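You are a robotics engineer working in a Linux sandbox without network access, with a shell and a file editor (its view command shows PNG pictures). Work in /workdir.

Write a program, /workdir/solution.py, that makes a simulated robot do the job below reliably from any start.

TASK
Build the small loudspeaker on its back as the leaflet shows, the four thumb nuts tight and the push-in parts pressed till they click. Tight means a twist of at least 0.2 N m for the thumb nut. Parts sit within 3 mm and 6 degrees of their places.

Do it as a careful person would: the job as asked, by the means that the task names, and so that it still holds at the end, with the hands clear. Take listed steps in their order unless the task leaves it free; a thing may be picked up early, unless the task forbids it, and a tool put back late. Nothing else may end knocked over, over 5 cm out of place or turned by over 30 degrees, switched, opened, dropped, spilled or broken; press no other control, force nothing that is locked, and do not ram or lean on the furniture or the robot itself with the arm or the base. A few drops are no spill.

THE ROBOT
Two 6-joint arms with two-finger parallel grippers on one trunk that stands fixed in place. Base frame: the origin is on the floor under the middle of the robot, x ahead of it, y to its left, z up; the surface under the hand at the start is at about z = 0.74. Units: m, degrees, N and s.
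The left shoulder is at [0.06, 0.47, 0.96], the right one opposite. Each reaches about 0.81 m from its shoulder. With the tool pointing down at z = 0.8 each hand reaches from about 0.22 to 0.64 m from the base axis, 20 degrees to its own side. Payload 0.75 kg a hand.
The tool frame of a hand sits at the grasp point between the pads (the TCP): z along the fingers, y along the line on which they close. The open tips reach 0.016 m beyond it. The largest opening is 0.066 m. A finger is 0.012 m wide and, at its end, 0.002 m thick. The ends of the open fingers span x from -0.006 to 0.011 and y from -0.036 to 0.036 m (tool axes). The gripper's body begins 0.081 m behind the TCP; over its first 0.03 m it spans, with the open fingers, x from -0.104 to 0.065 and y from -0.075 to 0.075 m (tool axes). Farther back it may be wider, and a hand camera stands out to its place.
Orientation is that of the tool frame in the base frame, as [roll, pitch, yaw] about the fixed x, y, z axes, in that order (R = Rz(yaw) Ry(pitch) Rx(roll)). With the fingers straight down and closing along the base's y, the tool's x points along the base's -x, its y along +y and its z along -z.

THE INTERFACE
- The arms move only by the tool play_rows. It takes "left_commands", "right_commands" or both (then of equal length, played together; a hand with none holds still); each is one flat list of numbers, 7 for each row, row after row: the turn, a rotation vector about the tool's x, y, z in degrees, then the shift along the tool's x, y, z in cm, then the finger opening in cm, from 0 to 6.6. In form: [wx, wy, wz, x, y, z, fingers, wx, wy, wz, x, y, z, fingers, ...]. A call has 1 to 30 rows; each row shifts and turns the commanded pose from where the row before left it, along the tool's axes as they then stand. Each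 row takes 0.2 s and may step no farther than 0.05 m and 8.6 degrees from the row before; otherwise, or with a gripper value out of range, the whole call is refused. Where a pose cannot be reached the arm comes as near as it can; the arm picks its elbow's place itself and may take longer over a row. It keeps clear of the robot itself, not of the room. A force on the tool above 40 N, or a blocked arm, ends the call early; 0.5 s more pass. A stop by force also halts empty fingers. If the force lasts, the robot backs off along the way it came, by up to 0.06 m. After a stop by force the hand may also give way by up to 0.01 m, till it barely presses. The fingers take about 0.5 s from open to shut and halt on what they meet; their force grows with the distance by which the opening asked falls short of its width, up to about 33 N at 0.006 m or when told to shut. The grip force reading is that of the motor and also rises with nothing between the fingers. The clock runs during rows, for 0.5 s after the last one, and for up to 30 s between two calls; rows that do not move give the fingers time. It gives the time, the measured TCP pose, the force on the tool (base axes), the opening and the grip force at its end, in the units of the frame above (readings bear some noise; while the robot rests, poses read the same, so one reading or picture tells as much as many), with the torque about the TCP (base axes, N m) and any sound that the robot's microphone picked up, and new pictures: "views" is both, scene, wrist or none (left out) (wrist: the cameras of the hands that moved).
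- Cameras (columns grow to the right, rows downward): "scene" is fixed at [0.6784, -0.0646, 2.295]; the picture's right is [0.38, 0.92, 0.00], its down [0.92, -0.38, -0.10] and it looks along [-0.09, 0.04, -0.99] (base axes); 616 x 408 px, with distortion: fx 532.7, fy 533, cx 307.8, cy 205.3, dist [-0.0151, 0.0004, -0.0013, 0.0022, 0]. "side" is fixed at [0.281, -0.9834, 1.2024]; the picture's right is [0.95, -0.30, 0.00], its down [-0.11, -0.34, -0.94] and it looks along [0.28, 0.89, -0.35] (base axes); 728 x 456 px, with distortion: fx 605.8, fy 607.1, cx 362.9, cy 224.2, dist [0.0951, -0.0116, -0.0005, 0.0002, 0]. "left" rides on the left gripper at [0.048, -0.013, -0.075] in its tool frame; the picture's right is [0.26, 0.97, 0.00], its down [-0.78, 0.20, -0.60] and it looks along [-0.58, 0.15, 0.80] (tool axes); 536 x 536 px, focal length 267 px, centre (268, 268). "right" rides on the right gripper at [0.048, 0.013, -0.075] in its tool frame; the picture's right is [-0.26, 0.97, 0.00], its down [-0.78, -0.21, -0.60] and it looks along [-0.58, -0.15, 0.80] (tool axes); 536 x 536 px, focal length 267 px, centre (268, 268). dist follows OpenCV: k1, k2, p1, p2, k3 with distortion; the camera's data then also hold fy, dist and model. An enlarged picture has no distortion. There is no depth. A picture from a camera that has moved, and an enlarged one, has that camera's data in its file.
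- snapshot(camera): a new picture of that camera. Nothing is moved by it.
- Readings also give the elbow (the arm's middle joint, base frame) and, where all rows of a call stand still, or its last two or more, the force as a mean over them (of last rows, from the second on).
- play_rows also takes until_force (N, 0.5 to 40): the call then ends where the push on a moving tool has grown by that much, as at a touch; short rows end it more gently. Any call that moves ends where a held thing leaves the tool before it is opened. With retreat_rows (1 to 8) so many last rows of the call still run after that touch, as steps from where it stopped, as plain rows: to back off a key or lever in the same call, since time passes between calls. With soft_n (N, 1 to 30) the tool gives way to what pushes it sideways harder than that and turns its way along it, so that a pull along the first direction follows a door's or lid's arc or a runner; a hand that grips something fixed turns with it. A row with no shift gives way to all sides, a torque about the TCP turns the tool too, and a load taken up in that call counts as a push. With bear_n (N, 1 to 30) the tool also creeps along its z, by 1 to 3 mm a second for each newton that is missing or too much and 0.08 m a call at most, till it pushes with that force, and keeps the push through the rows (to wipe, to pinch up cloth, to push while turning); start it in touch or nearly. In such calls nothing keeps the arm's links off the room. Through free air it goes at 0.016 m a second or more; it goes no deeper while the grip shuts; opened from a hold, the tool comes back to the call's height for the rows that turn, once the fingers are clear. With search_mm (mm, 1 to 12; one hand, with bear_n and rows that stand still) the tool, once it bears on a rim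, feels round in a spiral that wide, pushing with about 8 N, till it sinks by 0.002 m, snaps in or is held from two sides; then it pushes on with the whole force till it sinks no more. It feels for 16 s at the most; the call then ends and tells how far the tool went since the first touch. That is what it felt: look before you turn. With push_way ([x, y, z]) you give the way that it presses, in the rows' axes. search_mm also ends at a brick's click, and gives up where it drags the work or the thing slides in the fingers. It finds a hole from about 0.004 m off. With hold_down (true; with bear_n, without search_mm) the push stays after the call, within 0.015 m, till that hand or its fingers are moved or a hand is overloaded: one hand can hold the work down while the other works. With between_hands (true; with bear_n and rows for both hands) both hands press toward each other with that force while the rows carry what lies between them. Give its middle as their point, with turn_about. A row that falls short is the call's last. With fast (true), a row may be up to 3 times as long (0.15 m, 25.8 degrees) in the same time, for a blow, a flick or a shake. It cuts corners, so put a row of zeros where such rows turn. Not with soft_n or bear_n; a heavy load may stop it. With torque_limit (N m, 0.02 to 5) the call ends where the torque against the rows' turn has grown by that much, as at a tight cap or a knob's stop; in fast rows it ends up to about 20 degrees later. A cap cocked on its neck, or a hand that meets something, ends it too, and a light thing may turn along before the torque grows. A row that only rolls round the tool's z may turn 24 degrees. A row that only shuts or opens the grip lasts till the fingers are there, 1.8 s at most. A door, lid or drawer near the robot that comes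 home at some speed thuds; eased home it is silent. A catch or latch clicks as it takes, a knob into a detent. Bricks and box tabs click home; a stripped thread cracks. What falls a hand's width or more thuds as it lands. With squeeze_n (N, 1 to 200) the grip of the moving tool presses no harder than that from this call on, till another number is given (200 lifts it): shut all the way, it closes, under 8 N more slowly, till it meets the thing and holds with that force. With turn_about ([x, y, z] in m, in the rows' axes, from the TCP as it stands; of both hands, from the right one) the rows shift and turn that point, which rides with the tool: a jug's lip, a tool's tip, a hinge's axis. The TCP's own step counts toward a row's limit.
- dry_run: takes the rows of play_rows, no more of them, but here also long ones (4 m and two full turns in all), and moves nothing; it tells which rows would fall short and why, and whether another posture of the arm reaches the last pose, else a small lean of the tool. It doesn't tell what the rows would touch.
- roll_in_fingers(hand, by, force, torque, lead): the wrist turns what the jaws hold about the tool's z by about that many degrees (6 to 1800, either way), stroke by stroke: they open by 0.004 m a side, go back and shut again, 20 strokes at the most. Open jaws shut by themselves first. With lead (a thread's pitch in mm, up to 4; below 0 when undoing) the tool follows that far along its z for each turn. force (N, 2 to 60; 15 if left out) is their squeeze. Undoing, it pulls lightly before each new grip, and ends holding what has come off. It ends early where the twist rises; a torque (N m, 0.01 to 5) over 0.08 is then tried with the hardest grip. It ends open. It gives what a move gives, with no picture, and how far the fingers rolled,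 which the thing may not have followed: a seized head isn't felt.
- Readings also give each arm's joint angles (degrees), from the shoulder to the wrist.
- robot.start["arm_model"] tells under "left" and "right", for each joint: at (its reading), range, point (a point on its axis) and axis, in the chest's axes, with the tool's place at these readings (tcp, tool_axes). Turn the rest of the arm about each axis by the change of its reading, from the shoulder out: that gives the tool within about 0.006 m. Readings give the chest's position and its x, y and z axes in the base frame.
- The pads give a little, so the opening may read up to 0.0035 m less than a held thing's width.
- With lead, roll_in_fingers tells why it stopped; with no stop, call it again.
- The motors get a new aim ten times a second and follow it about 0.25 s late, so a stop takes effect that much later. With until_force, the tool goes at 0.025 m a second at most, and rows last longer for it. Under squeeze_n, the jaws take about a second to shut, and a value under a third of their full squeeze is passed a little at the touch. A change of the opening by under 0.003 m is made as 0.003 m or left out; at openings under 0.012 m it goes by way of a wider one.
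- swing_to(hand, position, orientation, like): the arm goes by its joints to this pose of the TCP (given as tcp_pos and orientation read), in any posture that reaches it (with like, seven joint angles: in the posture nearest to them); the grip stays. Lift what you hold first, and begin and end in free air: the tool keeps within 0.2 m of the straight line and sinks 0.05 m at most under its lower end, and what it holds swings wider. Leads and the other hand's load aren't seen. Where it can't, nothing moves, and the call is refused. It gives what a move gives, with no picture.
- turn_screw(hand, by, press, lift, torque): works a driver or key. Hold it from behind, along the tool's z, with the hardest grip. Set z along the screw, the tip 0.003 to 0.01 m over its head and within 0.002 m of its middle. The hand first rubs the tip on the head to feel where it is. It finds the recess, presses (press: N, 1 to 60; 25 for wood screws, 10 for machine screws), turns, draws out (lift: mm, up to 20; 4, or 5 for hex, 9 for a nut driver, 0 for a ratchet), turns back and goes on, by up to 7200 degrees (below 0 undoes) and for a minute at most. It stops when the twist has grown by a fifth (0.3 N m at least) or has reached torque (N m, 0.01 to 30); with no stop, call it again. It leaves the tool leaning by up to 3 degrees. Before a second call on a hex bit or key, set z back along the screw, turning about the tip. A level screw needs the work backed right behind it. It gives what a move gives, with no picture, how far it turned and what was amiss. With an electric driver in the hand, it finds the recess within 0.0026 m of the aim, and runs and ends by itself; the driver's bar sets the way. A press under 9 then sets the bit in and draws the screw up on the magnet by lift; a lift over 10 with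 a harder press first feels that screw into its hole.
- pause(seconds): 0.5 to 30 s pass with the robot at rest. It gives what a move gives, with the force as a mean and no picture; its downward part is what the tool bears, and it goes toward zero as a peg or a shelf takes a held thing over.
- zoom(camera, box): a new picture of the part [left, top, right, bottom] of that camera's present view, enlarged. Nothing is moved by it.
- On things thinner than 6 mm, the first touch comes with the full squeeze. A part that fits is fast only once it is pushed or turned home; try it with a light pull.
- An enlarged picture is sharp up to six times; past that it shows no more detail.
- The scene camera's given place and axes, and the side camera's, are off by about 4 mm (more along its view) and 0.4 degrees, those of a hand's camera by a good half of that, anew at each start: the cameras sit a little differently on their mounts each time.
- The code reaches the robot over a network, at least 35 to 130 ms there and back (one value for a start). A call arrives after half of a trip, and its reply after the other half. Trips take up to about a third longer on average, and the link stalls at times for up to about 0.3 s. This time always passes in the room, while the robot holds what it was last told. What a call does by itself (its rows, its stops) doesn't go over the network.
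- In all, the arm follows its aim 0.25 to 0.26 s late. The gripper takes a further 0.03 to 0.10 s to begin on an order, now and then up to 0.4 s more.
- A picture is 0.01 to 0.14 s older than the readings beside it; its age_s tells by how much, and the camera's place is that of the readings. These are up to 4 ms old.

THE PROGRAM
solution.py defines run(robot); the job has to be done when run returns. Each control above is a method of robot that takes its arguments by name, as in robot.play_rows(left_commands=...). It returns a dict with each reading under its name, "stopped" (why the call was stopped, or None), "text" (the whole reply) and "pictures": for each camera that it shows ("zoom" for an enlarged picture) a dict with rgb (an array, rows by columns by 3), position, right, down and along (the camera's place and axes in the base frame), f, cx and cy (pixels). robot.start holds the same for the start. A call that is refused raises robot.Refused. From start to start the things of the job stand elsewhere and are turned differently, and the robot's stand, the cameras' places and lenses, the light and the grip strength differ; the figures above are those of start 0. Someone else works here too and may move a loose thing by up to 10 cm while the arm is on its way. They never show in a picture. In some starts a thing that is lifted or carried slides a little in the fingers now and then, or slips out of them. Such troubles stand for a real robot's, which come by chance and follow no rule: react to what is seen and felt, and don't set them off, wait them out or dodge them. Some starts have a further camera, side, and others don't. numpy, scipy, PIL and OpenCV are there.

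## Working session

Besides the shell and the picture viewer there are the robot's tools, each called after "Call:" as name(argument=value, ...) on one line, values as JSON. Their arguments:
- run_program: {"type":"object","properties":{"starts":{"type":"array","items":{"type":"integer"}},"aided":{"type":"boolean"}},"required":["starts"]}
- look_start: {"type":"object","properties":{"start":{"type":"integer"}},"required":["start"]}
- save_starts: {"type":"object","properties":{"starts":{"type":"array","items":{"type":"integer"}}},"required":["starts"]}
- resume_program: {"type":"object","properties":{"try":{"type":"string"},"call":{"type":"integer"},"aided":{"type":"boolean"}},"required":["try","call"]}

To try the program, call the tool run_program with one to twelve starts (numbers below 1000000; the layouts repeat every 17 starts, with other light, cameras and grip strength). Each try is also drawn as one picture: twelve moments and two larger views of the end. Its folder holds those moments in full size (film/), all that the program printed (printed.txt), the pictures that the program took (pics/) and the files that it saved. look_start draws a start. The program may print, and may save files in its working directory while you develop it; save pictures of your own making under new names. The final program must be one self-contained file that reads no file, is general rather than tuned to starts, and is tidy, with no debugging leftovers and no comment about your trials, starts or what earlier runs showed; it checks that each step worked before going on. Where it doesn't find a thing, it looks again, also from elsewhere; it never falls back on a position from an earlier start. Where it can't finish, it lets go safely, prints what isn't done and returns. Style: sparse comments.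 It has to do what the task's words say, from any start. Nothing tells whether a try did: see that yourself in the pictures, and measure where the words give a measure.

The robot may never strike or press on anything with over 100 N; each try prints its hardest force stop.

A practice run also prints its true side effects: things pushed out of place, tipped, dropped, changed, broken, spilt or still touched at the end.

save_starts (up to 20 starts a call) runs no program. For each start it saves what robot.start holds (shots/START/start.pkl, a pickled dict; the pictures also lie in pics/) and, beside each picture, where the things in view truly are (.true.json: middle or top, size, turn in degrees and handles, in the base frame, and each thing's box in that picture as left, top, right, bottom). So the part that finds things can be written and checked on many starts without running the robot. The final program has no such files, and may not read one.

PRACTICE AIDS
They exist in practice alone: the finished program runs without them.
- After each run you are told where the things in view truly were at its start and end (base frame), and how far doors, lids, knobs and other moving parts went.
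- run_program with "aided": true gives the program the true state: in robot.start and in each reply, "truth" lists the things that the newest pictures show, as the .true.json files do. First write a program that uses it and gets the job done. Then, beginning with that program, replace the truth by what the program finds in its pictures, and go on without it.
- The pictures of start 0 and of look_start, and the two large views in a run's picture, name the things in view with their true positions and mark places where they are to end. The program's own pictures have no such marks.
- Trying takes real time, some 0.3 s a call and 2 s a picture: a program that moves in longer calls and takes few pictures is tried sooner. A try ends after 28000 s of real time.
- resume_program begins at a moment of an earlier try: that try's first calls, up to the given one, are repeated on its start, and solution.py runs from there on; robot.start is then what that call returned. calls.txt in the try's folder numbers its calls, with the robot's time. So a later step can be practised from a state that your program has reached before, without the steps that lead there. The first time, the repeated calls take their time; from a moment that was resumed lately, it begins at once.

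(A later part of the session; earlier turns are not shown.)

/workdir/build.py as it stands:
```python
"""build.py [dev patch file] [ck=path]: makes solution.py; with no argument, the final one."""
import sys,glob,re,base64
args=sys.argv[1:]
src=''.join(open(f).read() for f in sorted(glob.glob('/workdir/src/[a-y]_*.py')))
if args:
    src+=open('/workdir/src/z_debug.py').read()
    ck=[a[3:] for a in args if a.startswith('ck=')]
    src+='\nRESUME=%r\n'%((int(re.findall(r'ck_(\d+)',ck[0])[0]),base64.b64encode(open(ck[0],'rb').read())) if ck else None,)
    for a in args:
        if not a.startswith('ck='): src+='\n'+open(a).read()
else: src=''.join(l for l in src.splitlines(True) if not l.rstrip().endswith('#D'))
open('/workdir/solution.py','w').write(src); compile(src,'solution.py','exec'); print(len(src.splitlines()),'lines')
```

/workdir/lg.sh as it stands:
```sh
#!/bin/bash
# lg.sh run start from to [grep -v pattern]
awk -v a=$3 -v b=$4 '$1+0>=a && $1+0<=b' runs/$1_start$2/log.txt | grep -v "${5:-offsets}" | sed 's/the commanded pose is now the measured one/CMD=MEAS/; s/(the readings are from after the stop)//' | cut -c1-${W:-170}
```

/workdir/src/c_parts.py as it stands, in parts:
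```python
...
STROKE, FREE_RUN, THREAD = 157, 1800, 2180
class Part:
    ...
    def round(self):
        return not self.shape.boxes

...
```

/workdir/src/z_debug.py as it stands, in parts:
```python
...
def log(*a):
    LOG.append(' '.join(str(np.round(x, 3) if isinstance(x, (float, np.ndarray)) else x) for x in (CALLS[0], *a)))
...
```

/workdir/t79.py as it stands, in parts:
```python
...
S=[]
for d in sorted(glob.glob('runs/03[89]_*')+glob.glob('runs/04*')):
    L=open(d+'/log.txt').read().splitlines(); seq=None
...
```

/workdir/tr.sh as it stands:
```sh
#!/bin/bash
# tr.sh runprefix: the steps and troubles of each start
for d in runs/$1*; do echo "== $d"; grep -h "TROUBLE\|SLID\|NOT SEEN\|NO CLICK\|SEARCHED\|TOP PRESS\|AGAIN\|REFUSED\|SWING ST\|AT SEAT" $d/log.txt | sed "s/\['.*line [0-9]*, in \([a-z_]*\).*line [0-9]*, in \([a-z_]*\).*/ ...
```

```bash
cd /workdir && python3 build.py x0.py && timeout 500 python3 smoke.py 1 15 2>&1 | tail -8 | cut -c1-200
```

```text
2203 lines
troubles 0 cpu 21
1 time 904 calls 539 pics 114


troubles 0 cpu 22
15 time 904 calls 538 pics 114
```

Call:
run_program(starts=[203,204,205,206,207,208,209,210,211,212,213,214])

```text
start 203: the program ran to its end; ended at 1126 s after 656 calls; force stops 0; side effects: none; picture: runs/043_start203/film.png
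truly, at the start (base frame, m): speaker cabinet middle [0.561, 0.004, 0.785], turned -1.0 degrees; damping block middle [0.724, 0.32, 0.752], turned -11.0 degrees; damping block middle [0.634, 0.256, 0.752], turned -93.0 degrees; speaker baffle middle [0.636, -0.426, 0.764], turned -141.0 degrees; crossover board middle [0.645, 0.157, 0.752], turned 168.0 degrees; thumb nut middle [0.391, -0.121, 0.747], turned -30.0 degrees; thumb nut middle [0.38, 0.073, 0.747], turned -75.0 degrees; thumb nut middle [0.423, -0.415, 0.747], turned 98.0 degrees; thumb nut middle [0.385, -0.208, 0.747], turned -170.0 degrees; woofer middle [0.477, 0.177, 0.775], turned -17.0 degrees; tweeter middle [0.354, 0.178, 0.756], turned -2.0 degrees; bass vent middle [0.524, 0.391, 0.755], turned -2.0 degrees; bass vent middle [0.379, 0.406, 0.755], turned -28.0 degrees; level knob middle [0.442, -0.36, 0.749], turned -79.0 degrees
truly, at the end (base frame, m): speaker cabinet middle [0.291, 0.053, 0.785], turned -97.0 degrees; damping block middle [0.32, 0.099, 0.762], turned -97.0 degrees; damping block middle [0.273, 0.106, 0.762], turned -97.0 degrees; speaker baffle middle [0.291, 0.052, 0.824], turned -98.0 degrees; thumb nut middle [0.369, 0.157, 0.831], turned 61.0 degrees; thumb nut middle [0.242, 0.174, 0.831], turned 39.0 degrees; thumb nut middle [0.213, -0.052, 0.831], turned -142.0 degrees; thumb nut middle [0.34, -0.069, 0.831], turned -42.0 degrees; woofer middle [0.298, 0.101, 0.815], turned -130.0 degrees; tweeter middle [0.284, -0.006, 0.818], turned -168.0 degrees; bass vent middle [0.238, 0.029, 0.807], turned -31.0 degrees; bass vent middle [0.337, 0.016, 0.808], turned -91.0 degrees; level knob middle [0.277, -0.055, 0.836], turned -118.0 degrees
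troubles 0 cpu 90

start 204: the program ran to its end; ended at 1096 s after 650 calls; force stops 0; side effects: none; picture: runs/043_start204/film.png
truly, at the start (base frame, m): speaker cabinet middle [0.601, -0.062, 0.785], turned 175.0 degrees; damping block middle [0.554, 0.399, 0.752], turned 102.0 degrees; damping block middle [0.694, 0.346, 0.752], turned -21.0 degrees; speaker baffle middle [0.671, -0.322, 0.756], turned -149.0 degrees; crossover board middle [0.714, 0.238, 0.752], turned 103.0 degrees; thumb nut middle [0.48, -0.249, 0.747], turned -178.0 degrees; thumb nut middle [0.405, -0.08, 0.747], turned 170.0 degrees; thumb nut middle [0.475, -0.394, 0.747], turned -180.0 degrees; thumb nut middle [0.372, -0.026, 0.747], turned -150.0 degrees; woofer middle [0.488, 0.252, 0.775], turned -1.0 degrees; tweeter middle [0.514, 0.143, 0.756], turned 87.0 degrees; bass vent middle [0.603, 0.153, 0.755], turned -173.0 degrees; bass vent middle [0.38, 0.346, 0.755], turned -105.0 degrees; level knob middle [0.41, -0.268, 0.749], turned 12.0 degrees
truly, at the end (base frame, m): speaker cabinet middle [0.29, 0.046, 0.785], turned -91.0 degrees; damping block middle [0.267, 0.096, 0.762], turned 89.0 degrees; damping block middle [0.314, 0.096, 0.762], turned -91.0 degrees; speaker baffle middle [0.291, 0.046, 0.824], turned -91.0 degrees; crossover board middle [0.289, -0.026, 0.769], turned -91.0 degrees; thumb nut middle [0.225, -0.067, 0.831], turned -60.0 degrees; thumb nut middle [0.228, 0.161, 0.831], turned -100.0 degrees; thumb nut middle [0.353, -0.069, 0.831], turned -62.0 degrees; thumb nut middle [0.356, 0.159, 0.831], turned -69.0 degrees; woofer middle [0.292, 0.096, 0.815], turned -137.0 degrees; tweeter middle [0.29, -0.012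, 0.818], turned 57.0 degrees; bass vent middle [0.34, 0.015, 0.808], turned -113.0 degrees; bass vent middle [0.24, 0.017, 0.808], turned 69.0 degrees; level knob middle [0.289, -0.062, 0.836], turned 87.0 degrees
troubles 1 cpu 95

start 205: the program ran to its end; ended at 1167 s after 661 calls; force stops 0; side effects: none; picture: runs/043_start205/film.png
truly, at the start (base frame, m): speaker cabinet middle [0.416, -0.154, 0.785], turned -174.0 degrees; damping block middle [0.647, -0.074, 0.752], turned -49.0 degrees; damping block middle [0.563, 0.009, 0.752], turned -76.0 degrees; speaker baffle middle [0.765, -0.413, 0.763], turned 154.0 degrees; crossover board middle [0.662, 0.113, 0.752], turned 125.0 degrees; thumb nut middle [0.59, -0.542, 0.747], turned 21.0 degrees; thumb nut middle [0.437, -0.358, 0.747], turned -43.0 degrees; thumb nut middle [0.399, -0.308, 0.747], turned 98.0 degrees; thumb nut middle [0.314, -0.357, 0.747], turned 64.0 degrees; woofer middle [0.362, 0.126, 0.775], turned -42.0 degrees; tweeter middle [0.526, 0.15, 0.756], turned -110.0 degrees; bass vent middle [0.505, 0.489, 0.755], turned -136.0 degrees; bass vent middle [0.5, 0.239, 0.755], turned 34.0 degrees; level knob middle [0.403, 0.015, 0.749], turned 5.0 degrees
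truly, at the end (base frame, m): speaker cabinet middle [0.298, 0.017, 0.785], turned 91.0 degrees; damping block middle [0.277, -0.034, 0.762], turned -89.0 degrees; speaker baffle middle [0.299, 0.017, 0.824], turned 91.0 degrees; crossover board middle [0.297, 0.089, 0.769], turned 91.0 degrees; thumb nut middle [0.36, 0.133, 0.831], turned -12.0 degrees; thumb nut middle [0.237, -0.098, 0.831], turned -125.0 degrees; thumb nut middle [0.365, -0.095, 0.831], turned -12.0 degrees; thumb nut middle [0.232, 0.13, 0.831], turned -2.0 degrees; woofer middle [0.299, -0.033, 0.815], turned 140.0 degrees; tweeter middle [0.297, 0.075, 0.818], turned 116.0 degrees; bass vent middle [0.248, 0.046, 0.808], turned 24.0 degrees; bass vent middle [0.348, 0.048, 0.808], turned -169.0 degrees; level knob middle [0.297, 0.125, 0.836], turned 71.0 degrees
troubles 1 cpu 120

start 206: the program ran to its end; ended at 1226 s after 678 calls; force stops 0; side effects: none; picture: runs/043_start206/film.png
truly, at the start (base frame, m): speaker cabinet middle [0.553, 0.13, 0.785], turned -89.0 degrees; damping block middle [0.642, 0.482, 0.752], turned 80.0 degrees; damping block middle [0.552, 0.481, 0.752], turned -90.0 degrees; speaker baffle middle [0.686, -0.294, 0.765], turned 152.0 degrees; crossover board middle [0.762, 0.533, 0.752], turned 159.0 degrees; thumb nut middle [0.405, 0.064, 0.747], turned 64.0 degrees; thumb nut middle [0.407, -0.101, 0.747], turned 131.0 degrees; thumb nut middle [0.515, -0.053, 0.747], turned -22.0 degrees; thumb nut middle [0.372, -0.218, 0.747], turned -135.0 degrees; woofer middle [0.635, 0.373, 0.775], turned 174.0 degrees; tweeter middle [0.521, 0.338, 0.756], turned 14.0 degrees; bass vent middle [0.47, 0.493, 0.755], turned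 139.0 degrees; bass vent middle [0.427, 0.369, 0.755], turned 5.0 degrees; level knob middle [0.685, 0.154, 0.749], turned 3.0 degrees; baffle rest middle [0.651, -0.196, 0.747], turned -97.0 degrees
truly, at the end (base frame, m): speaker cabinet middle [0.287, 0.054, 0.785], turned -92.0 degrees; damping block middle [0.313, 0.105, 0.762], turned -93.0 degrees; damping block middle [0.266, 0.106, 0.762], turned -92.0 degrees; speaker baffle middle [0.288, 0.054, 0.824], turned -92.0 degrees; crossover board middle [0.284, -0.018, 0.769], turned -92.0 degrees; thumb nut middle [0.228, 0.171, 0.831], turned -173.0 degrees; thumb nut middle [0.356, 0.165, 0.831], turned -52.0 degrees; thumb nut middle [0.218, -0.057, 0.831], turned 104.0 degrees; thumb nut middle [0.346, -0.062, 0.831], turned -14.0 degrees; woofer middle [0.29, 0.104, 0.815], turned -39.0 degrees; tweeter middle [0.285, -0.004, 0.818], turned 161.0 degrees; bass vent middle [0.236, 0.026, 0.808], turned -80.0 degrees; bass vent middle [0.336, 0.022, 0.808], turned -174.0 degrees; level knob middle [0.283, -0.054, 0.836], turned 77.0 degrees
troubles 2 cpu 118

start 207: the program ran to its end; ended at 1037 s after 589 calls; force stops 0; side effects: none; picture: runs/043_start207/film.png
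truly, at the start (base frame, m): speaker cabinet middle [0.443, 0.127, 0.785], turned -177.0 degrees; damping block middle [0.487, 0.468, 0.752], turned -151.0 degrees; damping block middle [0.584, 0.517, 0.752], turned -174.0 degrees; speaker baffle middle [0.57, -0.345, 0.759], turned 41.0 degrees; crossover board middle [0.477, 0.321, 0.752], turned -50.0 degrees; thumb nut middle [0.528, -0.056, 0.747], turned 76.0 degrees; thumb nut middle [0.327, -0.007, 0.747], turned -90.0 degrees; thumb nut middle [0.432, -0.035, 0.747], turned -172.0 degrees; thumb nut middle [0.52, -0.15, 0.747], turned 167.0 degrees; woofer middle [0.335, 0.403, 0.775], turned 75.0 degrees; tweeter middle [0.612, 0.432, 0.756], turned 19.0 degrees; bass vent middle [0.705, 0.545, 0.755], turned -81.0 degrees; bass vent middle [0.774, 0.46, 0.755], turned 138.0 degrees; level knob middle [0.345, -0.133, 0.749], turned 71.0 degrees; baffle rest middle [0.693, -0.16, 0.747], turned -78.0 degrees
truly, at the end (base frame, m): speaker cabinet middle [0.305, 0.051, 0.785], turned -91.0 degrees; damping block middle [0.282, 0.102, 0.762], turned -91.0 degrees; damping block middle [0.33, 0.101, 0.762], turned 89.0 degrees; speaker baffle middle [0.306, 0.051, 0.824], turned -91.0 degrees; thumb nut middle [0.371, 0.163, 0.831], turned -167.0 degrees; thumb nut middle [0.243, 0.166, 0.831], turned 122.0 degrees; thumb nut middle [0.366, -0.065, 0.831], turned -49.0 degrees; thumb nut middle [0.238, -0.062, 0.831], turned -60.0 degrees; woofer middle [0.307, 0.101, 0.815], turned -103.0 degrees; tweeter middle [0.304, -0.007, 0.818], turned 153.0 degrees; bass vent middle [0.255, 0.022, 0.808], turned -129.0 degrees; bass vent middle [0.355, 0.02, 0.808], turned 126.0 degrees; level knob middle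 [0.303, -0.057, 0.836], turned 70.0 degrees
troubles 0 cpu 101

start 208: the program ran to its end; ended at 1189 s after 692 calls; force stops 0; side effects: none; picture: runs/043_start208/film.png
truly, at the start (base frame, m): speaker cabinet middle [0.565, -0.08, 0.785], turned -87.0 degrees; damping block middle [0.463, 0.235, 0.752], turned 83.0 degrees; damping block middle [0.619, 0.351, 0.752], turned -48.0 degrees; speaker baffle middle [0.609, -0.576, 0.752], turned 146.0 degrees; crossover board middle [0.494, 0.147, 0.752], turned -154.0 degrees; thumb nut middle [0.46, -0.264, 0.747], turned -83.0 degrees; thumb nut middle [0.38, -0.186, 0.747], turned 78.0 degrees; thumb nut middle [0.581, -0.259, 0.747], turned 27.0 degrees; thumb nut middle [0.47, -0.327, 0.747], turned 32.0 degrees; woofer middle [0.466, 0.479, 0.775], turned 28.0 degrees; tweeter middle [0.748, 0.288, 0.756], turned 0.0 degrees; bass vent middle [0.356, 0.032, 0.755], turned 175.0 degrees; bass vent middle [0.338, 0.172, 0.755], turned 40.0 degrees; level knob middle [0.44, -0.023, 0.749], turned 58.0 degrees
truly, at the end (base frame, m): speaker cabinet middle [0.297, 0.046, 0.785], turned -93.0 degrees; damping block middle [0.276, 0.097, 0.762], turned 87.0 degrees; damping block middle [0.324, 0.095, 0.762], turned 87.0 degrees; speaker baffle middle [0.296, 0.045, 0.824], turned -93.0 degrees; crossover board middle [0.293, -0.026, 0.769], turned -93.0 degrees; thumb nut middle [0.355, -0.071, 0.831], turned 39.0 degrees; thumb nut middle [0.239, 0.163, 0.831], turned -170.0 degrees; thumb nut middle [0.367, 0.156, 0.831], turned -73.0 degrees; thumb nut middle [0.227, -0.064, 0.831], turned 153.0 degrees; woofer middle [0.299, 0.095, 0.815], turned 26.0 degrees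; tweeter middle [0.294, -0.013, 0.818], turned -167.0 degrees; bass vent middle [0.345, 0.013, 0.808], turned -68.0 degrees; bass vent middle [0.245, 0.018, 0.808], turned 155.0 degrees; level knob middle [0.291, -0.063, 0.836], turned -3.0 degrees
troubles 1 cpu 141

start 209: the program ran to its end; ended at 960 s after 540 calls; force stops 0; side effects: none; picture: runs/043_start209/film.png
truly, at the start (base frame, m): speaker cabinet middle [0.559, 0.089, 0.785], turned -3.0 degrees; damping block middle [0.61, 0.443, 0.752], turned 150.0 degrees; damping block middle [0.435, 0.443, 0.752], turned 100.0 degrees; speaker baffle middle [0.638, -0.397, 0.763], turned -7.0 degrees; crossover board middle [0.557, 0.237, 0.752], turned -38.0 degrees; thumb nut middle [0.336, 0.078, 0.747], turned 91.0 degrees; thumb nut middle [0.314, -0.307, 0.747], turned -79.0 degrees; thumb nut middle [0.287, -0.074, 0.747], turned 151.0 degrees; thumb nut middle [0.332, -0.232, 0.747], turned -95.0 degrees; woofer middle [0.415, 0.27, 0.775], turned 36.0 degrees; tweeter middle [0.529, 0.518, 0.756], turned -62.0 degrees; bass vent middle [0.632, 0.325, 0.755], turned -13.0 degrees; bass vent middle [0.361, 0.152, 0.755], turned 73.0 degrees; level knob middle [0.526, -0.212, 0.749], turned -49.0 degrees
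truly, at the end (base frame, m): speaker cabinet middle [0.301, 0.044, 0.785], turned -92.0 degrees; damping block middle [0.327, 0.094, 0.762], turned -92.0 degrees; damping block middle [0.28, 0.095, 0.762], turned 88.0 degrees; speaker baffle middle [0.301, 0.044, 0.824], turned -92.0 degrees; crossover board middle [0.298, -0.028, 0.769], turned -92.0 degrees; thumb nut middle [0.241, 0.16, 0.831], turned 166.0 degrees; thumb nut middle [0.233, -0.067, 0.831], turned 36.0 degrees; thumb nut middle [0.36, -0.072, 0.831], turned 175.0 degrees; thumb nut middle [0.369, 0.156, 0.831], turned 2.0 degrees; woofer middle [0.303, 0.094, 0.815], turned -116.0 degrees; tweeter middle [0.299, -0.014, 0.818], turned -28.0 degrees; bass vent middle [0.35, 0.012, 0.808], turned -26.0 degrees; bass vent middle [0.25, 0.016, 0.808], turned 128.0 degrees; level knob middle [0.297, -0.064, 0.836], turned 113.0 degrees
troubles 1 cpu 93

start 210: the program ran to its end; ended at 987 s after 570 calls; force stops 0; side effects: none; picture: runs/043_start210/film.png
truly, at the start (base frame, m): speaker cabinet middle [0.5, -0.014, 0.785], turned -2.0 degrees; damping block middle [0.397, 0.242, 0.752], turned 48.0 degrees; damping block middle [0.345, 0.473, 0.752], turned 117.0 degrees; speaker baffle middle [0.706, -0.427, 0.762], turned -43.0 degrees; crossover board middle [0.287, 0.114, 0.752], turned 8.0 degrees; thumb nut middle [0.492, -0.178, 0.747], turned 50.0 degrees; thumb nut middle [0.312, -0.208, 0.747], turned -142.0 degrees; thumb nut middle [0.645, -0.157, 0.747], turned -9.0 degrees; woofer middle [0.518, 0.187, 0.775], turned -79.0 degrees; tweeter middle [0.621, 0.497, 0.756], turned -84.0 degrees; bass vent middle [0.611, 0.326, 0.755], turned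 65.0 degrees; bass vent middle [0.544, 0.434, 0.755], turned -125.0 degrees; level knob middle [0.559, -0.178, 0.749], turned 74.0 degrees
truly, at the end (base frame, m): speaker cabinet middle [0.295, 0.04, 0.785], turned -97.0 degrees; damping block middle [0.278, 0.092, 0.762], turned 83.0 degrees; damping block middle [0.325, 0.086, 0.762], turned -97.0 degrees; speaker baffle middle [0.295, 0.04, 0.824], turned -97.0 degrees; crossover board middle [0.286, -0.032, 0.769], turned -97.0 degrees; thumb nut middle [0.345, -0.081, 0.831], turned 168.0 degrees; thumb nut middle [0.246, 0.161, 0.831], turned -23.0 degrees; thumb nut middle [0.373, 0.145, 0.831], turned 49.0 degrees; thumb nut middle [0.218, -0.066, 0.831], turned 170.0 degrees; woofer middle [0.302, 0.09, 0.815], turned 125.0 degrees; tweeter middle [0.288, -0.017, 0.818], turned 42.0 degrees; bass vent middle [0.242, 0.017, 0.807], turned 74.0 degrees; bass vent middle [0.341, 0.004, 0.808], turned 154.0 degrees; level knob middle [0.282, -0.067, 0.836], turned -125.0 degrees
troubles 0 cpu 96

start 211: the program ran to its end; ended at 1193 s after 669 calls; force stops 1, the hardest at 40 N; side effects: none; picture: runs/043_start211/film.png
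truly, at the start (base frame, m): speaker cabinet middle [0.55, 0.016, 0.785], turned 169.0 degrees; damping block middle [0.596, 0.488, 0.752], turned 62.0 degrees; damping block middle [0.383, 0.215, 0.752], turned -12.0 degrees; speaker baffle middle [0.518, -0.472, 0.766], turned -17.0 degrees; crossover board middle [0.642, 0.186, 0.752], turned -132.0 degrees; thumb nut middle [0.517, -0.2, 0.747], turned -91.0 degrees; thumb nut middle [0.322, -0.081, 0.747], turned -80.0 degrees; thumb nut middle [0.428, -0.156, 0.747], turned 35.0 degrees; woofer middle [0.412, 0.402, 0.775], turned -21.0 degrees; tweeter middle [0.569, 0.298, 0.756], turned 84.0 degrees; bass vent middle [0.665, 0.355, 0.755], turned 165.0 degrees; bass vent middle [0.347, 0.146, 0.755], turned -174.0 degrees; level knob middle [0.648, -0.137, 0.749], turned -5.0 degrees
truly, at the end (base frame, m): speaker cabinet middle [0.296, 0.028, 0.785], turned -90.0 degrees; damping block middle [0.319, 0.078, 0.762], turned -90.0 degrees; damping block middle [0.272, 0.079, 0.762], turned 90.0 degrees; speaker baffle middle [0.295, 0.027, 0.824], turned -90.0 degrees; thumb nut middle [0.231, -0.085, 0.831], turned 29.0 degrees; thumb nut middle [0.232, 0.143, 0.831], turned 38.0 degrees; thumb nut middle [0.36, 0.142, 0.831], turned 178.0 degrees; thumb nut middle [0.359, -0.086, 0.831], turned -141.0 degrees; woofer middle [0.295, 0.077, 0.815], turned -6.0 degrees; tweeter middle [0.295, -0.031, 0.818], turned 54.0 degrees; bass vent middle [0.345, -0.003, 0.808], turned 156.0 degrees; bass vent middle [0.245, -0.003, 0.808], turned 98.0 degrees; level knob middle [0.295, -0.081, 0.836], turned -139.0 degrees
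troubles 2 cpu 123

start 212: the program ran to its end; ended at 1043 s after 599 calls; force stops 0; side effects: none; picture: runs/043_start212/film.png
truly, at the start (base frame, m): speaker cabinet middle [0.562, 0.142, 0.785], turned 2.0 degrees; damping block middle [0.33, 0.181, 0.752], turned -14.0 degrees; damping block middle [0.622, 0.626, 0.752], turned -65.0 degrees; speaker baffle middle [0.587, -0.273, 0.765], turned 163.0 degrees; crossover board middle [0.623, 0.46, 0.752], turned 143.0 degrees; thumb nut middle [0.372, -0.16, 0.747], turned 96.0 degrees; thumb nut middle [0.463, -0.088, 0.747], turned 171.0 degrees; thumb nut middle [0.414, -0.033, 0.747], turned -180.0 degrees; woofer middle [0.372, 0.373, 0.775], turned 86.0 degrees; tweeter middle [0.488, 0.513, 0.756], turned -29.0 degrees; bass vent middle [0.656, 0.374, 0.755], turned 11.0 degrees; bass vent middle [0.521, 0.33, 0.755], turned 80.0 degrees; level knob middle [0.58, -0.031, 0.749], turned -36.0 degrees; baffle rest middle [0.694, -0.176, 0.747], turned -106.0 degrees
truly, at the end (base frame, m): speaker cabinet middle [0.297, 0.041, 0.785], turned -89.0 degrees; damping block middle [0.272, 0.091, 0.762], turned -88.0 degrees; damping block middle [0.319, 0.091, 0.762], turned 92.0 degrees; speaker baffle middle [0.297, 0.041, 0.824], turned -89.0 degrees; crossover board middle [0.299, -0.031, 0.769], turned -89.0 degrees; thumb nut middle [0.364, -0.071, 0.831], turned -148.0 degrees; thumb nut middle [0.358, 0.157, 0.831], turned -39.0 degrees; thumb nut middle [0.236, -0.074, 0.831], turned -103.0 degrees; thumb nut middle [0.23, 0.154, 0.831], turned -51.0 degrees; woofer middle [0.296, 0.091, 0.815], turned -63.0 degrees; tweeter middle [0.298, -0.017, 0.818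], turned 140.0 degrees; bass vent middle [0.348, 0.012, 0.808], turned 161.0 degrees; bass vent middle [0.248, 0.009, 0.808], turned 99.0 degrees; level knob middle [0.3, -0.067, 0.836], turned 175.0 degrees
troubles 0 cpu 113

start 213: the program ran to its end; ended at 1137 s after 631 calls; force stops 0; side effects: none; picture: runs/043_start213/film.png
truly, at the start (base frame, m): speaker cabinet middle [0.399, -0.079, 0.785], turned 85.0 degrees; damping block middle [0.394, 0.107, 0.752], turned -69.0 degrees; damping block middle [0.519, 0.455, 0.752], turned 46.0 degrees; speaker baffle middle [0.694, -0.46, 0.765], turned 69.0 degrees; crossover board middle [0.572, 0.258, 0.752], turned -22.0 degrees; thumb nut middle [0.555, -0.074, 0.747], turned 54.0 degrees; thumb nut middle [0.513, -0.283, 0.747], turned 57.0 degrees; thumb nut middle [0.357, -0.319, 0.747], turned 135.0 degrees; thumb nut middle [0.382, -0.488, 0.747], turned 175.0 degrees; woofer middle [0.606, 0.043, 0.775], turned -156.0 degrees; tweeter middle [0.64, 0.46, 0.756], turned 1.0 degrees; bass vent middle [0.734, 0.394, 0.755], turned 175.0 degrees; bass vent middle [0.313, 0.211, 0.755], turned 2.0 degrees; level knob middle [0.614, -0.103, 0.749], turned 90.0 degrees
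truly, at the end (base frame, m): speaker cabinet middle [0.296, 0.025, 0.785], turned 89.0 degrees; speaker baffle middle [0.296, 0.024, 0.824], turned 90.0 degrees; crossover board middle [0.297, 0.097, 0.769], turned 89.0 degrees; thumb nut middle [0.233, 0.14, 0.831], turned -76.0 degrees; thumb nut middle [0.359, -0.09, 0.831], turned -39.0 degrees; thumb nut middle [0.231, -0.088, 0.831], turned 64.0 degrees; thumb nut middle [0.361, 0.138, 0.831], turned -66.0 degrees; woofer middle [0.295, -0.026, 0.815], turned 85.0 degrees; tweeter middle [0.296, 0.082, 0.818], turned 150.0 degrees; bass vent middle [0.246, 0.055, 0.808], turned 23.0 degrees; bass vent middle [0.346, 0.054, 0.808], turned -23.0 degrees; level knob middle [0.297, 0.132, 0.836], turned -19.0 degrees
troubles 1 cpu 97

start 214: the program ran to its end; ended at 1028 s after 599 calls; force stops 0; side effects: none; picture: runs/043_start214/film.png
truly, at the start (base frame, m): speaker cabinet middle [0.518, 0.027, 0.785], turned 95.0 degrees; damping block middle [0.716, 0.369, 0.752], turned -81.0 degrees; damping block middle [0.618, 0.476, 0.752], turned -47.0 degrees; speaker baffle middle [0.579, -0.381, 0.764], turned 121.0 degrees; crossover board middle [0.459, 0.317, 0.752], turned -128.0 degrees; thumb nut middle [0.382, 0.07, 0.747], turned -38.0 degrees; thumb nut middle [0.484, -0.171, 0.747], turned -74.0 degrees; thumb nut middle [0.379, -0.297, 0.747], turned 16.0 degrees; thumb nut middle [0.478, -0.303, 0.747], turned 94.0 degrees; woofer middle [0.337, 0.266, 0.775], turned -81.0 degrees; tweeter middle [0.774, 0.449, 0.756], turned 91.0 degrees; bass vent middle [0.59, 0.287, 0.755], turned -112.0 degrees; bass vent middle [0.482, 0.414, 0.755], turned -2.0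 degrees; level knob middle [0.318, -0.01, 0.749], turned 163.0 degrees; baffle rest middle [0.644, -0.258, 0.747], turned -88.0 degrees
truly, at the end (base frame, m): speaker cabinet middle [0.292, 0.024, 0.785], turned 90.0 degrees; damping block middle [0.27, -0.027, 0.762], turned -90.0 degrees; damping block middle [0.318, -0.028, 0.762], turned 90.0 degrees; speaker baffle middle [0.292, 0.023, 0.824], turned 91.0 degrees; crossover board middle [0.292, 0.096, 0.769], turned 90.0 degrees; thumb nut middle [0.228, 0.137, 0.831], turned -38.0 degrees; thumb nut middle [0.355, 0.138, 0.831], turned -83.0 degrees; thumb nut middle [0.229, -0.091, 0.831], turned -80.0 degrees; thumb nut middle [0.357, -0.09, 0.831], turned 7.0 degrees; woofer middle [0.293, -0.027, 0.815], turned -76.0 degrees; tweeter middle [0.291, 0.081, 0.818], turned -39.0 degrees; bass vent middle [0.242, 0.052, 0.808], turned -23.0 degrees; bass vent middle [0.342, 0.053, 0.808], turned 68.0 degrees; level knob middle [0.291, 0.131, 0.836], turned 21.0 degrees
troubles 0 cpu 87
```

```bash
cd /workdir; W=150 ./tr.sh 043 | sed 's/[0-9]* SLID [^;]*;//g; s/[0-9]* REFUSED [^;]*;//g' | cut -c1-600; sed -i "s#glob.glob('runs/03\[89\]_\*')+glob.glob('runs/04\*')#glob.glob('runs/043*')#" t79.py; python3 t79.py; grep -h "SEATED block" runs/043_start213/log.txt | cut -c1-150; grep -c leant runs/043*/log.txt
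```

```text
== runs/043_start203
256 AGAIN;509 TOP PRESSED -2.321;
== runs/043_start204
492 !! the woofer is not where it was (fetch take);
== runs/043_start205
201 AGAIN;210 AGAIN;225 AGAIN;249 !! the baffle slipped out of the fingers (send hear);
== runs/043_start206
169 !! the block is not where it was (relay take);186 !! the fingers did not close on the block (relay take);
== runs/043_start207
439 AT SEAT vent 0.192 [-0.2 1.5 0.0] [-1.6 -1.0 -0.0];501 AT SEAT vent 0.178 [-0.6 2.4 -0.5] [-0.7 -0.9 -0.0];
== runs/043_start208
159 !! the block is not where it was (fetch take);214 AGAIN;223 AGAIN;244 AGAIN;261 AGAIN;
== runs/043_start209
53 !! the nut is not where it was (relay take);
== runs/043_start210
175 AGAIN;
== runs/043_start211
40 LOAD NOT SEEN;43 LOAD NOT SEEN;259 !! the nut is not where it was (fetch take);565 !! the vent slipped out of the fingers (swing_joints hear);625 TOP PRESSED -1.483;
== runs/043_start212
550 TOP PRESSED -1.318;
== runs/043_start213
282 !! the nut is not where it was (fetch take);575 AGAIN;
== runs/043_start214

r 0 420
0 15 n 1.1 first [-1.   2.5  3.4] err [-1.5  0.6  2.5  3.4  4.1] bias [-2.1  0.   0. ] xy [1.4 2.1] lost 0
1 15 n 1.0 first [-0.   1.2  1.9] err [-0.3 -0.   1.2  1.9  2. ] bias [-1.5  1.1  1.8] xy [0.7 1. ] lost 0
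2 15 n 1.0 first [-0.3  0.4  0.9] err [-0.5 -0.3  0.4  0.9  1. ] bias [-1.8  0.2  1.2] xy [0.6 1. ] lost 0
3 15 n 1.0 first [-0.8 -0.3  0. ] err [-1.  -0.8 -0.3  0.   0.1] bias [-2.2 -0.8  0. ] xy [0.7 1.4] lost 0
4 15 n 1.0 first [-1.2 -0.7 -0.3] err [-1.3 -1.2 -0.7 -0.3 -0.2] bias [-2.6 -1.8 -1.2] xy [1.4 2.3] lost 0
5 15 n 1.0 first [-1.4 -0.8  0.1] err [-1.8 -1.4 -0.8  0.1  0.4] bias [-3.3 -2.5 -2. ] xy [0.9 1.9] lost 0
6 15 n 1.0 first [-1.3 -0.3  0.1] err [-1.8 -1.3 -0.3  0.1  0.1] bias [-3.7 -3.  -1.9] xy [0.9 1.4] lost 0
7 15 n 1.0 first [-1.2 -0.3  0.2] err [-1.9 -1.2 -0.3  0.2  0.4] bias [-3.7 -2.6 -2. ] xy [0.8 1.2] lost 0
8 15 n 1.0 first [-1.2 -0.3  0.2] err [-1.9 -1.2 -0.3  0.2  0.2] bias [-3.6 -2.5 -1.9] xy [0.5 1.3] lost 0
r 420 470
0 21 n 1.5 first [2.4 3.5 5.5] err [1.6 2.1 3.  4.  4.1] bias [0.  0.  3.2] xy [1.  1.8] lost 0
1 21 n 1.0 first [0.8 1.7 2.3] err [-0.1  0.8  1.7  2.3  2.4] bias [0.9 1.8 2.5] xy [0.5 1.2] lost 0
2 21 n 1.0 first [-0.6  0.5  1. ] err [-0.9 -0.6  0.5  1.   1.4] bias [0.3 1.1 1.8] xy [0.7 2. ] lost 0
3 21 n 1.0 first [-1.  -0.2  0.1] err [-1.  -1.  -0.2  0.1  0.9] bias [-1.5 -0.3  0.4] xy [1.  1.9] lost 0
4 21 n 1.0 first [-0.9 -0.4  0.4] err [-1.  -0.9 -0.4  0.4  0.8] bias [-2.3 -1.6 -1.2] xy [1.1 1.8] lost 0
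5 21 n 1.0 first [-1.  -0.3  0.3] err [-1.2 -1.  -0.3  0.3  0.4] bias [-2.7 -2.2 -1.6] xy [0.9 1.5] lost 0
6 21 n 1.0 first [-0.8 -0.2  0.2] err [-1.  -0.8 -0.2  0.2  0.3] bias [-3.2 -2.4 -1.7] xy [0.7 1.4] lost 0
7 21 n 1.0 first [-1.1 -0.4 -0. ] err [-1.2 -1.1 -0.4 -0.   0.1] bias [-3.1 -2.2 -1.8] xy [0.6 1.1] lost 0
8 21 n 1.0 first [-1.2 -0.5 -0.2] err [-1.4 -1.2 -0.5 -0.2 -0.2] bias [-3.2 -2.5 -2. ] xy [0.5 1.1] lost 0
r 470 600
0 12 n 2.3 first [3.7 4.8 6.2] err [1.  1.4 2.9 3.8 3.8] bias [0.  2.6 4.3] xy [0.8 1.1] lost 0
1 12 n 1.0 first [-0.9  0.6  2.8] err [-1.2 -0.9  0.6  2.8  3.3] bias [0.8 2.2 3. ] xy [1.2 1.7] lost 0
2 12 n 1.0 first [-1.  -0.1  0.6] err [-1.  -1.  -0.1  0.6  0.9] bias [-1.5  0.5  2.2] xy [1.5 2.7] lost 0
3 12 n 1.0 first [-1.1  0.   1.1] err [-1.2 -1.1  0.   1.1  1.3] bias [-2.2 -1.2 -0.3] xy [1.6 2.1] lost 0
4 12 n 1.0 first [-0.5  0.6  1.1] err [-0.6 -0.5  0.6  1.1  1.2] bias [-2.8 -1.7 -0.7] xy [0.9 1.3] lost 0
5 12 n 1.0 first [-0.9 -0.   0.9] err [-1.  -0.9 -0.   0.9  1. ] bias [-2.5 -1.4 -0.7] xy [0.6 1. ] lost 0
6 12 n 1.0 first [-1.2 -0.4  0.4] err [-1.2 -1.2 -0.4  0.4  0.4] bias [-2.9 -1.7 -1. ] xy [0.8 1.6] lost 0
7 12 n 1.0 first [-1.5 -0.6 -0.2] err [-1.6 -1.5 -0.6 -0.2 -0. ] bias [-3.4 -2.2 -1.5] xy [0.6 1.1] lost 0
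8 12 n 1.0 first [-1.7 -1.2 -0.5] err [-1.7 -1.7 -1.2 -0.5 -0.5] bias [-3.9 -2.7 -2.2] xy [0.9 1.5] lost 0
-2 41 [23.9 23.9 24.1]
-1 217 [23.8 23.9 24.1]
0 90 [23.9 23.9 24.4]
1 33 [24.3 24.3 24.4]
2 31 [24.2 24.3 24.4]
3 17 [24.3 24.3 24.4]
4 3 [24.4 24.4 24.4]
110 SEATED block 0.896 [-0.4 0.8 -0.5] [-0.2 -0.2 0.1] []
130 SEATED block 0.854 [-0.4 -0.0 -0.4] [-0.2 0.0 -0.2] []
runs/043_start203/log.txt:0
runs/043_start204/log.txt:0
runs/043_start205/log.txt:0
runs/043_start206/log.txt:0
runs/043_start207/log.txt:0
runs/043_start208/log.txt:0
runs/043_start209/log.txt:0
runs/043_start210/log.txt:0
runs/043_start211/log.txt:0
runs/043_start212/log.txt:0
runs/043_start213/log.txt:0
runs/043_start214/log.txt:0
```

View /workdir/runs/043_start213/film.png

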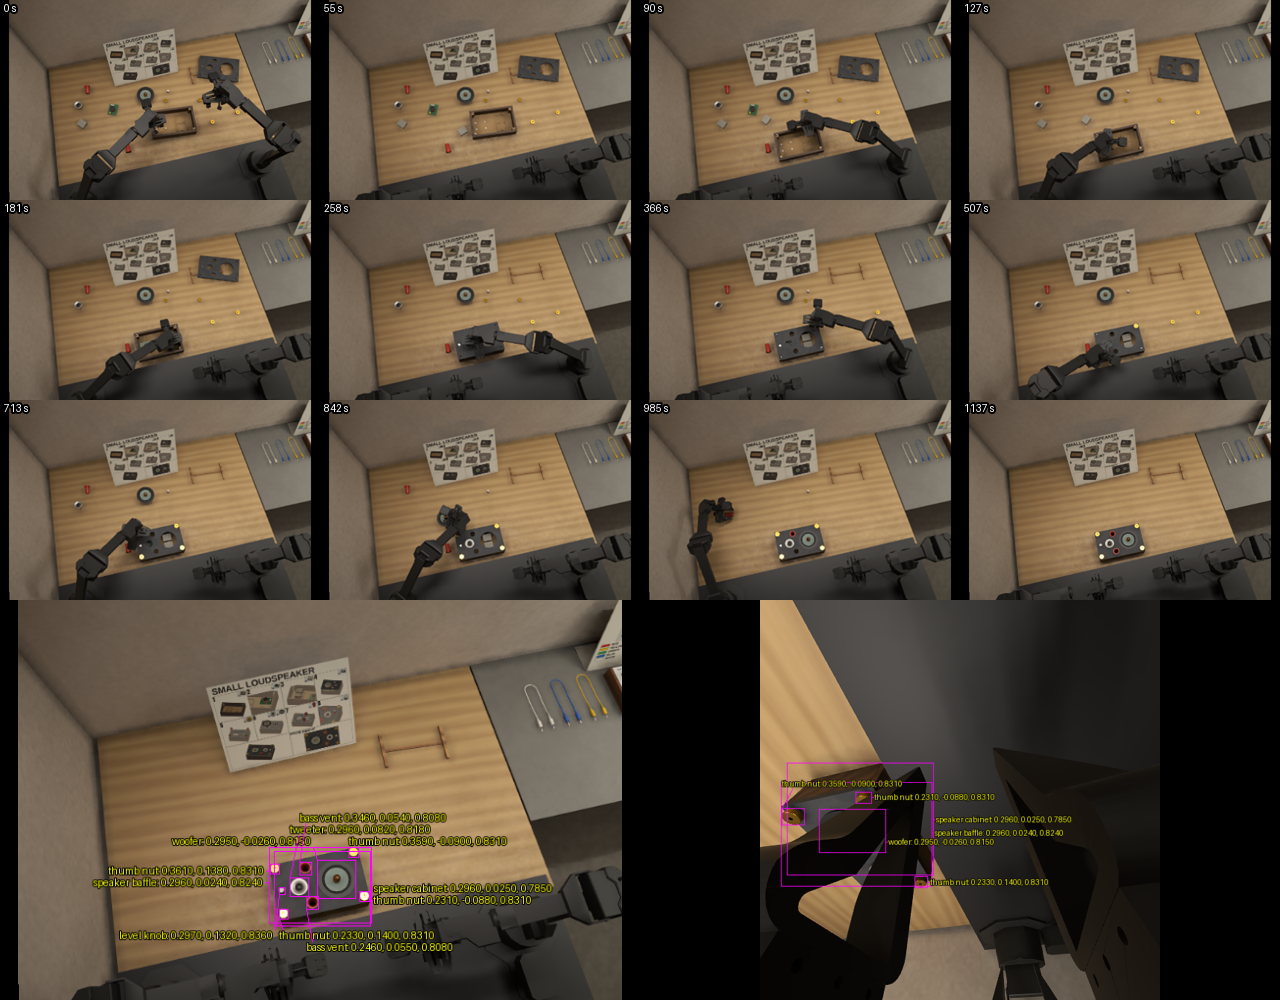

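```bash
cd /workdir && cat > t82.py <<'E'
import glob,re,sys,numpy as np
A=[]
for d in sorted(glob.glob('runs/043*')):
    st=[l.split() for l in open(d+'/log.txt') if ' STROKE ' in l]
    for a,b in zip(st,st[1:]):
        if a[4]=='True' and b[4]=='True' and float(b[3])<45: A.append((float(a[2])+float(a[3]),float(b[3]),float(a[5]),float(b[5])))
A=np.array(A); print(len(A)); print(np.percentile(A,[0,5,50,95,100],axis=0).round(2))
E
python3 t82.py; ls runs/043_start213 | head -20; tail -3 runs/043_start213/calls.txt | cut -c1-300; grep -h "SEATED" runs/043*/log.txt | awk '{print $3, $NF}' | sort | uniq -c; cat runs/043*/printed.txt
```

```text
48
[[ 2.17041e+03  6.20000e-01  7.00000e-02 -1.10000e-01]
 [ 2.17419e+03  1.35000e+00  1.30000e-01 -6.00000e-02]
 [ 2.19304e+03  7.25000e+00  2.00000e-01  1.80000e-01]
 [ 2.21504e+03  2.55900e+01  3.00000e-01  3.20000e-01]
 [ 2.22418e+03  3.44200e+01  3.40000e-01  3.60000e-01]]
calls.txt
ck_110.pkl
ck_130.pkl
ck_172.pkl
ck_215.pkl
ck_277.pkl
ck_336.pkl
ck_38.pkl
ck_397.pkl
ck_419.pkl
ck_462.pkl
ck_515.pkl
ck_588.pkl
ck_628.pkl
ck_65.pkl
ck_86.pkl
film
film.png
fits.pkl
log.txt
628 1134.1 s play_rows
629 1135.3 s play_rows
630 1136.8 s swing_to
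     12 baffle []
     24 block []
     12 board ['snap']
     12 knob ['snap']
     48 nut []
     12 tweeter ['snap']
     24 vent ['snap']
     12 woofer ['snap']
troubles 0 cpu 90
troubles 1 cpu 95
troubles 1 cpu 120
troubles 2 cpu 118
troubles 0 cpu 101
troubles 1 cpu 141
troubles 1 cpu 93
troubles 0 cpu 96
troubles 2 cpu 123
troubles 0 cpu 113
troubles 1 cpu 97
troubles 0 cpu 87
```

```bash
cd /workdir && W=170 ./lg.sh 043 208 200 270 "offsets\|fit \|rise\|call \|swing\|descend\|hold" | head -70
```

```text
200 GRIP block gap 49.1 width 49.4
205 MISS block [2.8 -0.9 98.6] [0.1 -0.2 -0.3]
207 MISS block [-0.0 1.2 1.9] [-0.3 -0.9 -0.3]
209 MISS block [0.6 -2.8 -1.8] [-0.2 0.7 -0.0]
211 MISS block [0.8 0.8 1.0] [0.0 -0.7 -0.0]
213 MISS block [-0.3 -0.8 0.4] [0.0 -0.2 -0.2]
214 FED block 4.593 limit 2.0
214 AGAIN
218 MISS block [-0.9 -1.0 53.7] [0.3 0.9 -0.7]
220 MISS block [0.7 2.3 0.3] [-0.3 -0.9 0.0]
222 MISS block [-0.4 -0.6 -0.8] [0.2 0.1 0.0]
223 FED block 5.117 limit 2.0
223 AGAIN
227 MISS block [-0.0 -2.5 47.2] [-0.1 0.1 0.2]
229 MISS block [0.5 0.8 1.2] [-0.1 -0.2 0.2]
231 MISS block [-1.4 0.8 -1.1] [0.2 -0.2 -0.1]
233 MISS block [-1.1 -0.0 0.4] [-0.1 0.0 -0.1]
235 MISS block [0.8 -1.9 -1.9] [0.2 0.8 0.2]
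237 MISS block [0.2 1.5 0.4] [0.2 -0.7 -0.0]
239 MISS block [1.2 -1.8 -1.2] [-0.4 0.8 0.1]
240 FED block 4.007 limit 2.0
242 WIGGLED block 3.595
244 WIGGLED block 2.513
244 AGAIN
248 MISS block [2.7 -4.9 62.9] [-1.0 0.2 -0.9]
250 MISS block [-0.5 2.4 0.5] [0.1 -0.9 -0.3]
252 MISS block [0.4 -1.9 -0.1] [-0.0 1.2 0.1]
254 MISS block [0.7 1.3 1.3] [0.1 -1.3 -0.0]
256 MISS block [0.2 -0.5 -0.8] [-0.2 0.1 -0.1]
257 FED block 4.401 limit 2.0
259 WIGGLED block 4.187
261 WIGGLED block 3.968
261 AGAIN
265 MISS block [-1.0 1.2 42.0] [0.6 1.1 -0.1]
267 MISS block [0.1 1.6 1.1] [-0.3 -1.0 -0.2]
269 MISS block [-0.3 -1.0 -0.6] [0.1 0.6 0.3]
```

```bash
cd /workdir && cat > t82.py <<'E'
import glob,re,sys,numpy as np
for d in sorted(glob.glob('runs/043*')):
    st=[l.split() for l in open(d+'/log.txt') if ' STROKE ' in l]
    out=[]
    for z,a,b in zip(st,st[1:],st[2:]):
        if a[4]=='True' and b[4]=='True' and float(b[3])<45: out.append('%s: free %.2f | %4.0f %.2f g%.1f | %4.1f %5.2f g%.1f'%(a[0],float(z[5]),float(a[2])+float(a[3]),float(a[5]),float(a[6]),float(b[3]),float(b[5]),float(b[6])))
    print(d[-3:],'\n    '.join(out))
E
python3 t82.py; W=170 ./lg.sh 043 208 269 285 "offsets\|fit \|rise\|call \|swing\|descend\|hold" | head -20
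```

```text
203 309: free -0.15 | 2198 0.19 g24.0 |  3.3 -0.00 g24.7
    358: free -0.27 | 2170 0.19 g24.0 | 12.5  0.36 g24.0
    424: free -0.05 | 2190 0.24 g24.0 |  5.9  0.13 g25.7
    466: free -0.14 | 2196 0.18 g24.0 |  2.1  0.05 g25.1
204 303: free -0.02 | 2196 0.22 g24.0 |  6.5  0.06 g25.2
    346: free -0.09 | 2192 0.28 g24.0 |  3.1  0.18 g25.8
    411: free -0.16 | 2181 0.31 g24.0 | 25.2  0.36 g24.0
    454: free -0.06 | 2198 0.20 g24.0 |  1.2  0.03 g24.3
205 334: free -0.17 | 2178 0.30 g24.1 | 23.5  0.14 g24.1
    394: free -0.04 | 2192 0.16 g24.1 |  6.1  0.21 g25.8
    435: free -0.02 | 2221 0.12 g24.1 | 16.8  0.06 g24.1
    502: free -0.11 | 2212 0.18 g24.1 |  9.9  0.31 g24.1
206 324: free -0.14 | 2184 0.20 g24.0 | 25.8  0.25 g24.0
    372: free -0.12 | 2188 0.26 g24.0 |  6.4  0.27 g25.7
    434: free -0.01 | 2212 0.21 g24.0 |  8.7  0.33 g24.0
    475: free -0.04 | 2224 0.23 g24.0 | 19.0  0.18 g24.0
207 221: free -0.07 | 2210 0.15 g23.9 |  6.3  0.17 g23.9
    266: free -0.22 | 2173 0.20 g23.9 | 16.0  0.19 g23.9
    326: free -0.17 | 2192 0.25 g23.9 |  4.9  0.05 g25.3
    371: free -0.10 | 2196 0.14 g23.9 |  2.5  0.01 g24.6
208 358: free -0.25 | 2177 0.22 g24.2 | 26.1  0.20 g24.2
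    407: free -0.19 | 2176 0.19 g24.2 | 17.7  0.25 g24.2
    468: free -0.10 | 2190 0.22 g24.2 | 34.4  0.23 g24.2
    511: free -0.02 | 2209 0.29 g24.2 |  7.4  0.27 g24.2
209 250: free -0.08 | 2198 0.07 g23.9 |  0.6 -0.05 g24.3
    293: free -0.29 | 2176 0.18 g23.9 | 16.9  0.29 g23.9
    353: free -0.04 | 2197 0.15 g23.9 |  2.5  0.06 g24.7
    396: free -0.03 | 2191 0.28 g23.9 |  2.2  0.11 g25.5
210 256: free -0.08 | 2209 0.17 g24.1 |  8.9  0.13 g24.1
    299: free -0.28 | 2178 0.14 g24.1 | 23.0  0.15 g24.1
    360: free 0.03 | 2195 0.34 g24.1 |  7.8  0.14 g25.4
    403: free -0.06 | 2190 0.18 g24.1 |  2.9  0.21 g25.4
211 247: free -0.08 | 2195 0.26 g23.9 |  3.5 -0.07 g24.8
    304: free -0.24 | 2173 0.23 g23.9 | 16.3  0.31 g23.9
    369: free -0.02 | 2209 0.27 g23.9 |  6.3  0.21 g23.9
    418: free -0.06 | 2194 0.19 g23.9 |  1.2  0.02 g24.5
212 247: free -0.11 | 2191 0.17 g24.1 |  7.1 -0.11 g25.5
    292: free -0.19 | 2177 0.16 g24.1 | 21.9  0.16 g24.1
    355: free -0.11 | 2194 0.16 g24.1 |  4.7  0.08 g25.5
    400: free -0.09 | 2190 0.22 g24.1 |  6.1  0.16 g25.8
213 208: free -0.06 | 2204 0.22 g24.0 |  4.2  0.26 g24.0
    270: free -0.26 | 2178 0.21 g24.1 | 22.3  0.18 g24.1
    329: free -0.03 | 2209 0.17 g24.0 |  7.4  0.18 g24.0
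    390: free -0.14 | 2183 0.15 g24.0 | 23.5  0.20 g24.0
214 240: free -0.06 | 2207 0.23 g24.1 |  3.5  0.29 g24.1
    285: free -0.16 | 2177 0.20 g24.1 | 22.5  0.22 g24.1
    328: free -0.02 | 2217 0.19 g24.1 | 18.6  0.12 g24.1
    392: free -0.05 | 2195 0.11 g24.1 |  1.6 -0.10 g25.2
269 MISS block [-0.3 -1.0 -0.6] [0.1 0.6 0.3]
271 MISS block [1.2 -0.9 -0.6] [0.1 0.7 0.2]
273 MISS block [-1.5 -0.7 0.7] [-0.1 -1.1 -0.2]
275 MISS block [-0.0 0.9 0.3] [0.1 0.4 0.1]
276 FED block 0.87 limit 2.0
277 FED block 0.433 limit 2.0
278 MISS block [-0.1 0.8 0.8] [-0.2 0.3 0.5]
281 FLAT 0.79
281 SEATED block 0.79 [0.4 -0.6 0.1] [-0.0 -0.1 0.9] []
281 CHECKPOINT baffle
281 INSTALL baffle right [ 0.614 -0.57   0.746]
```

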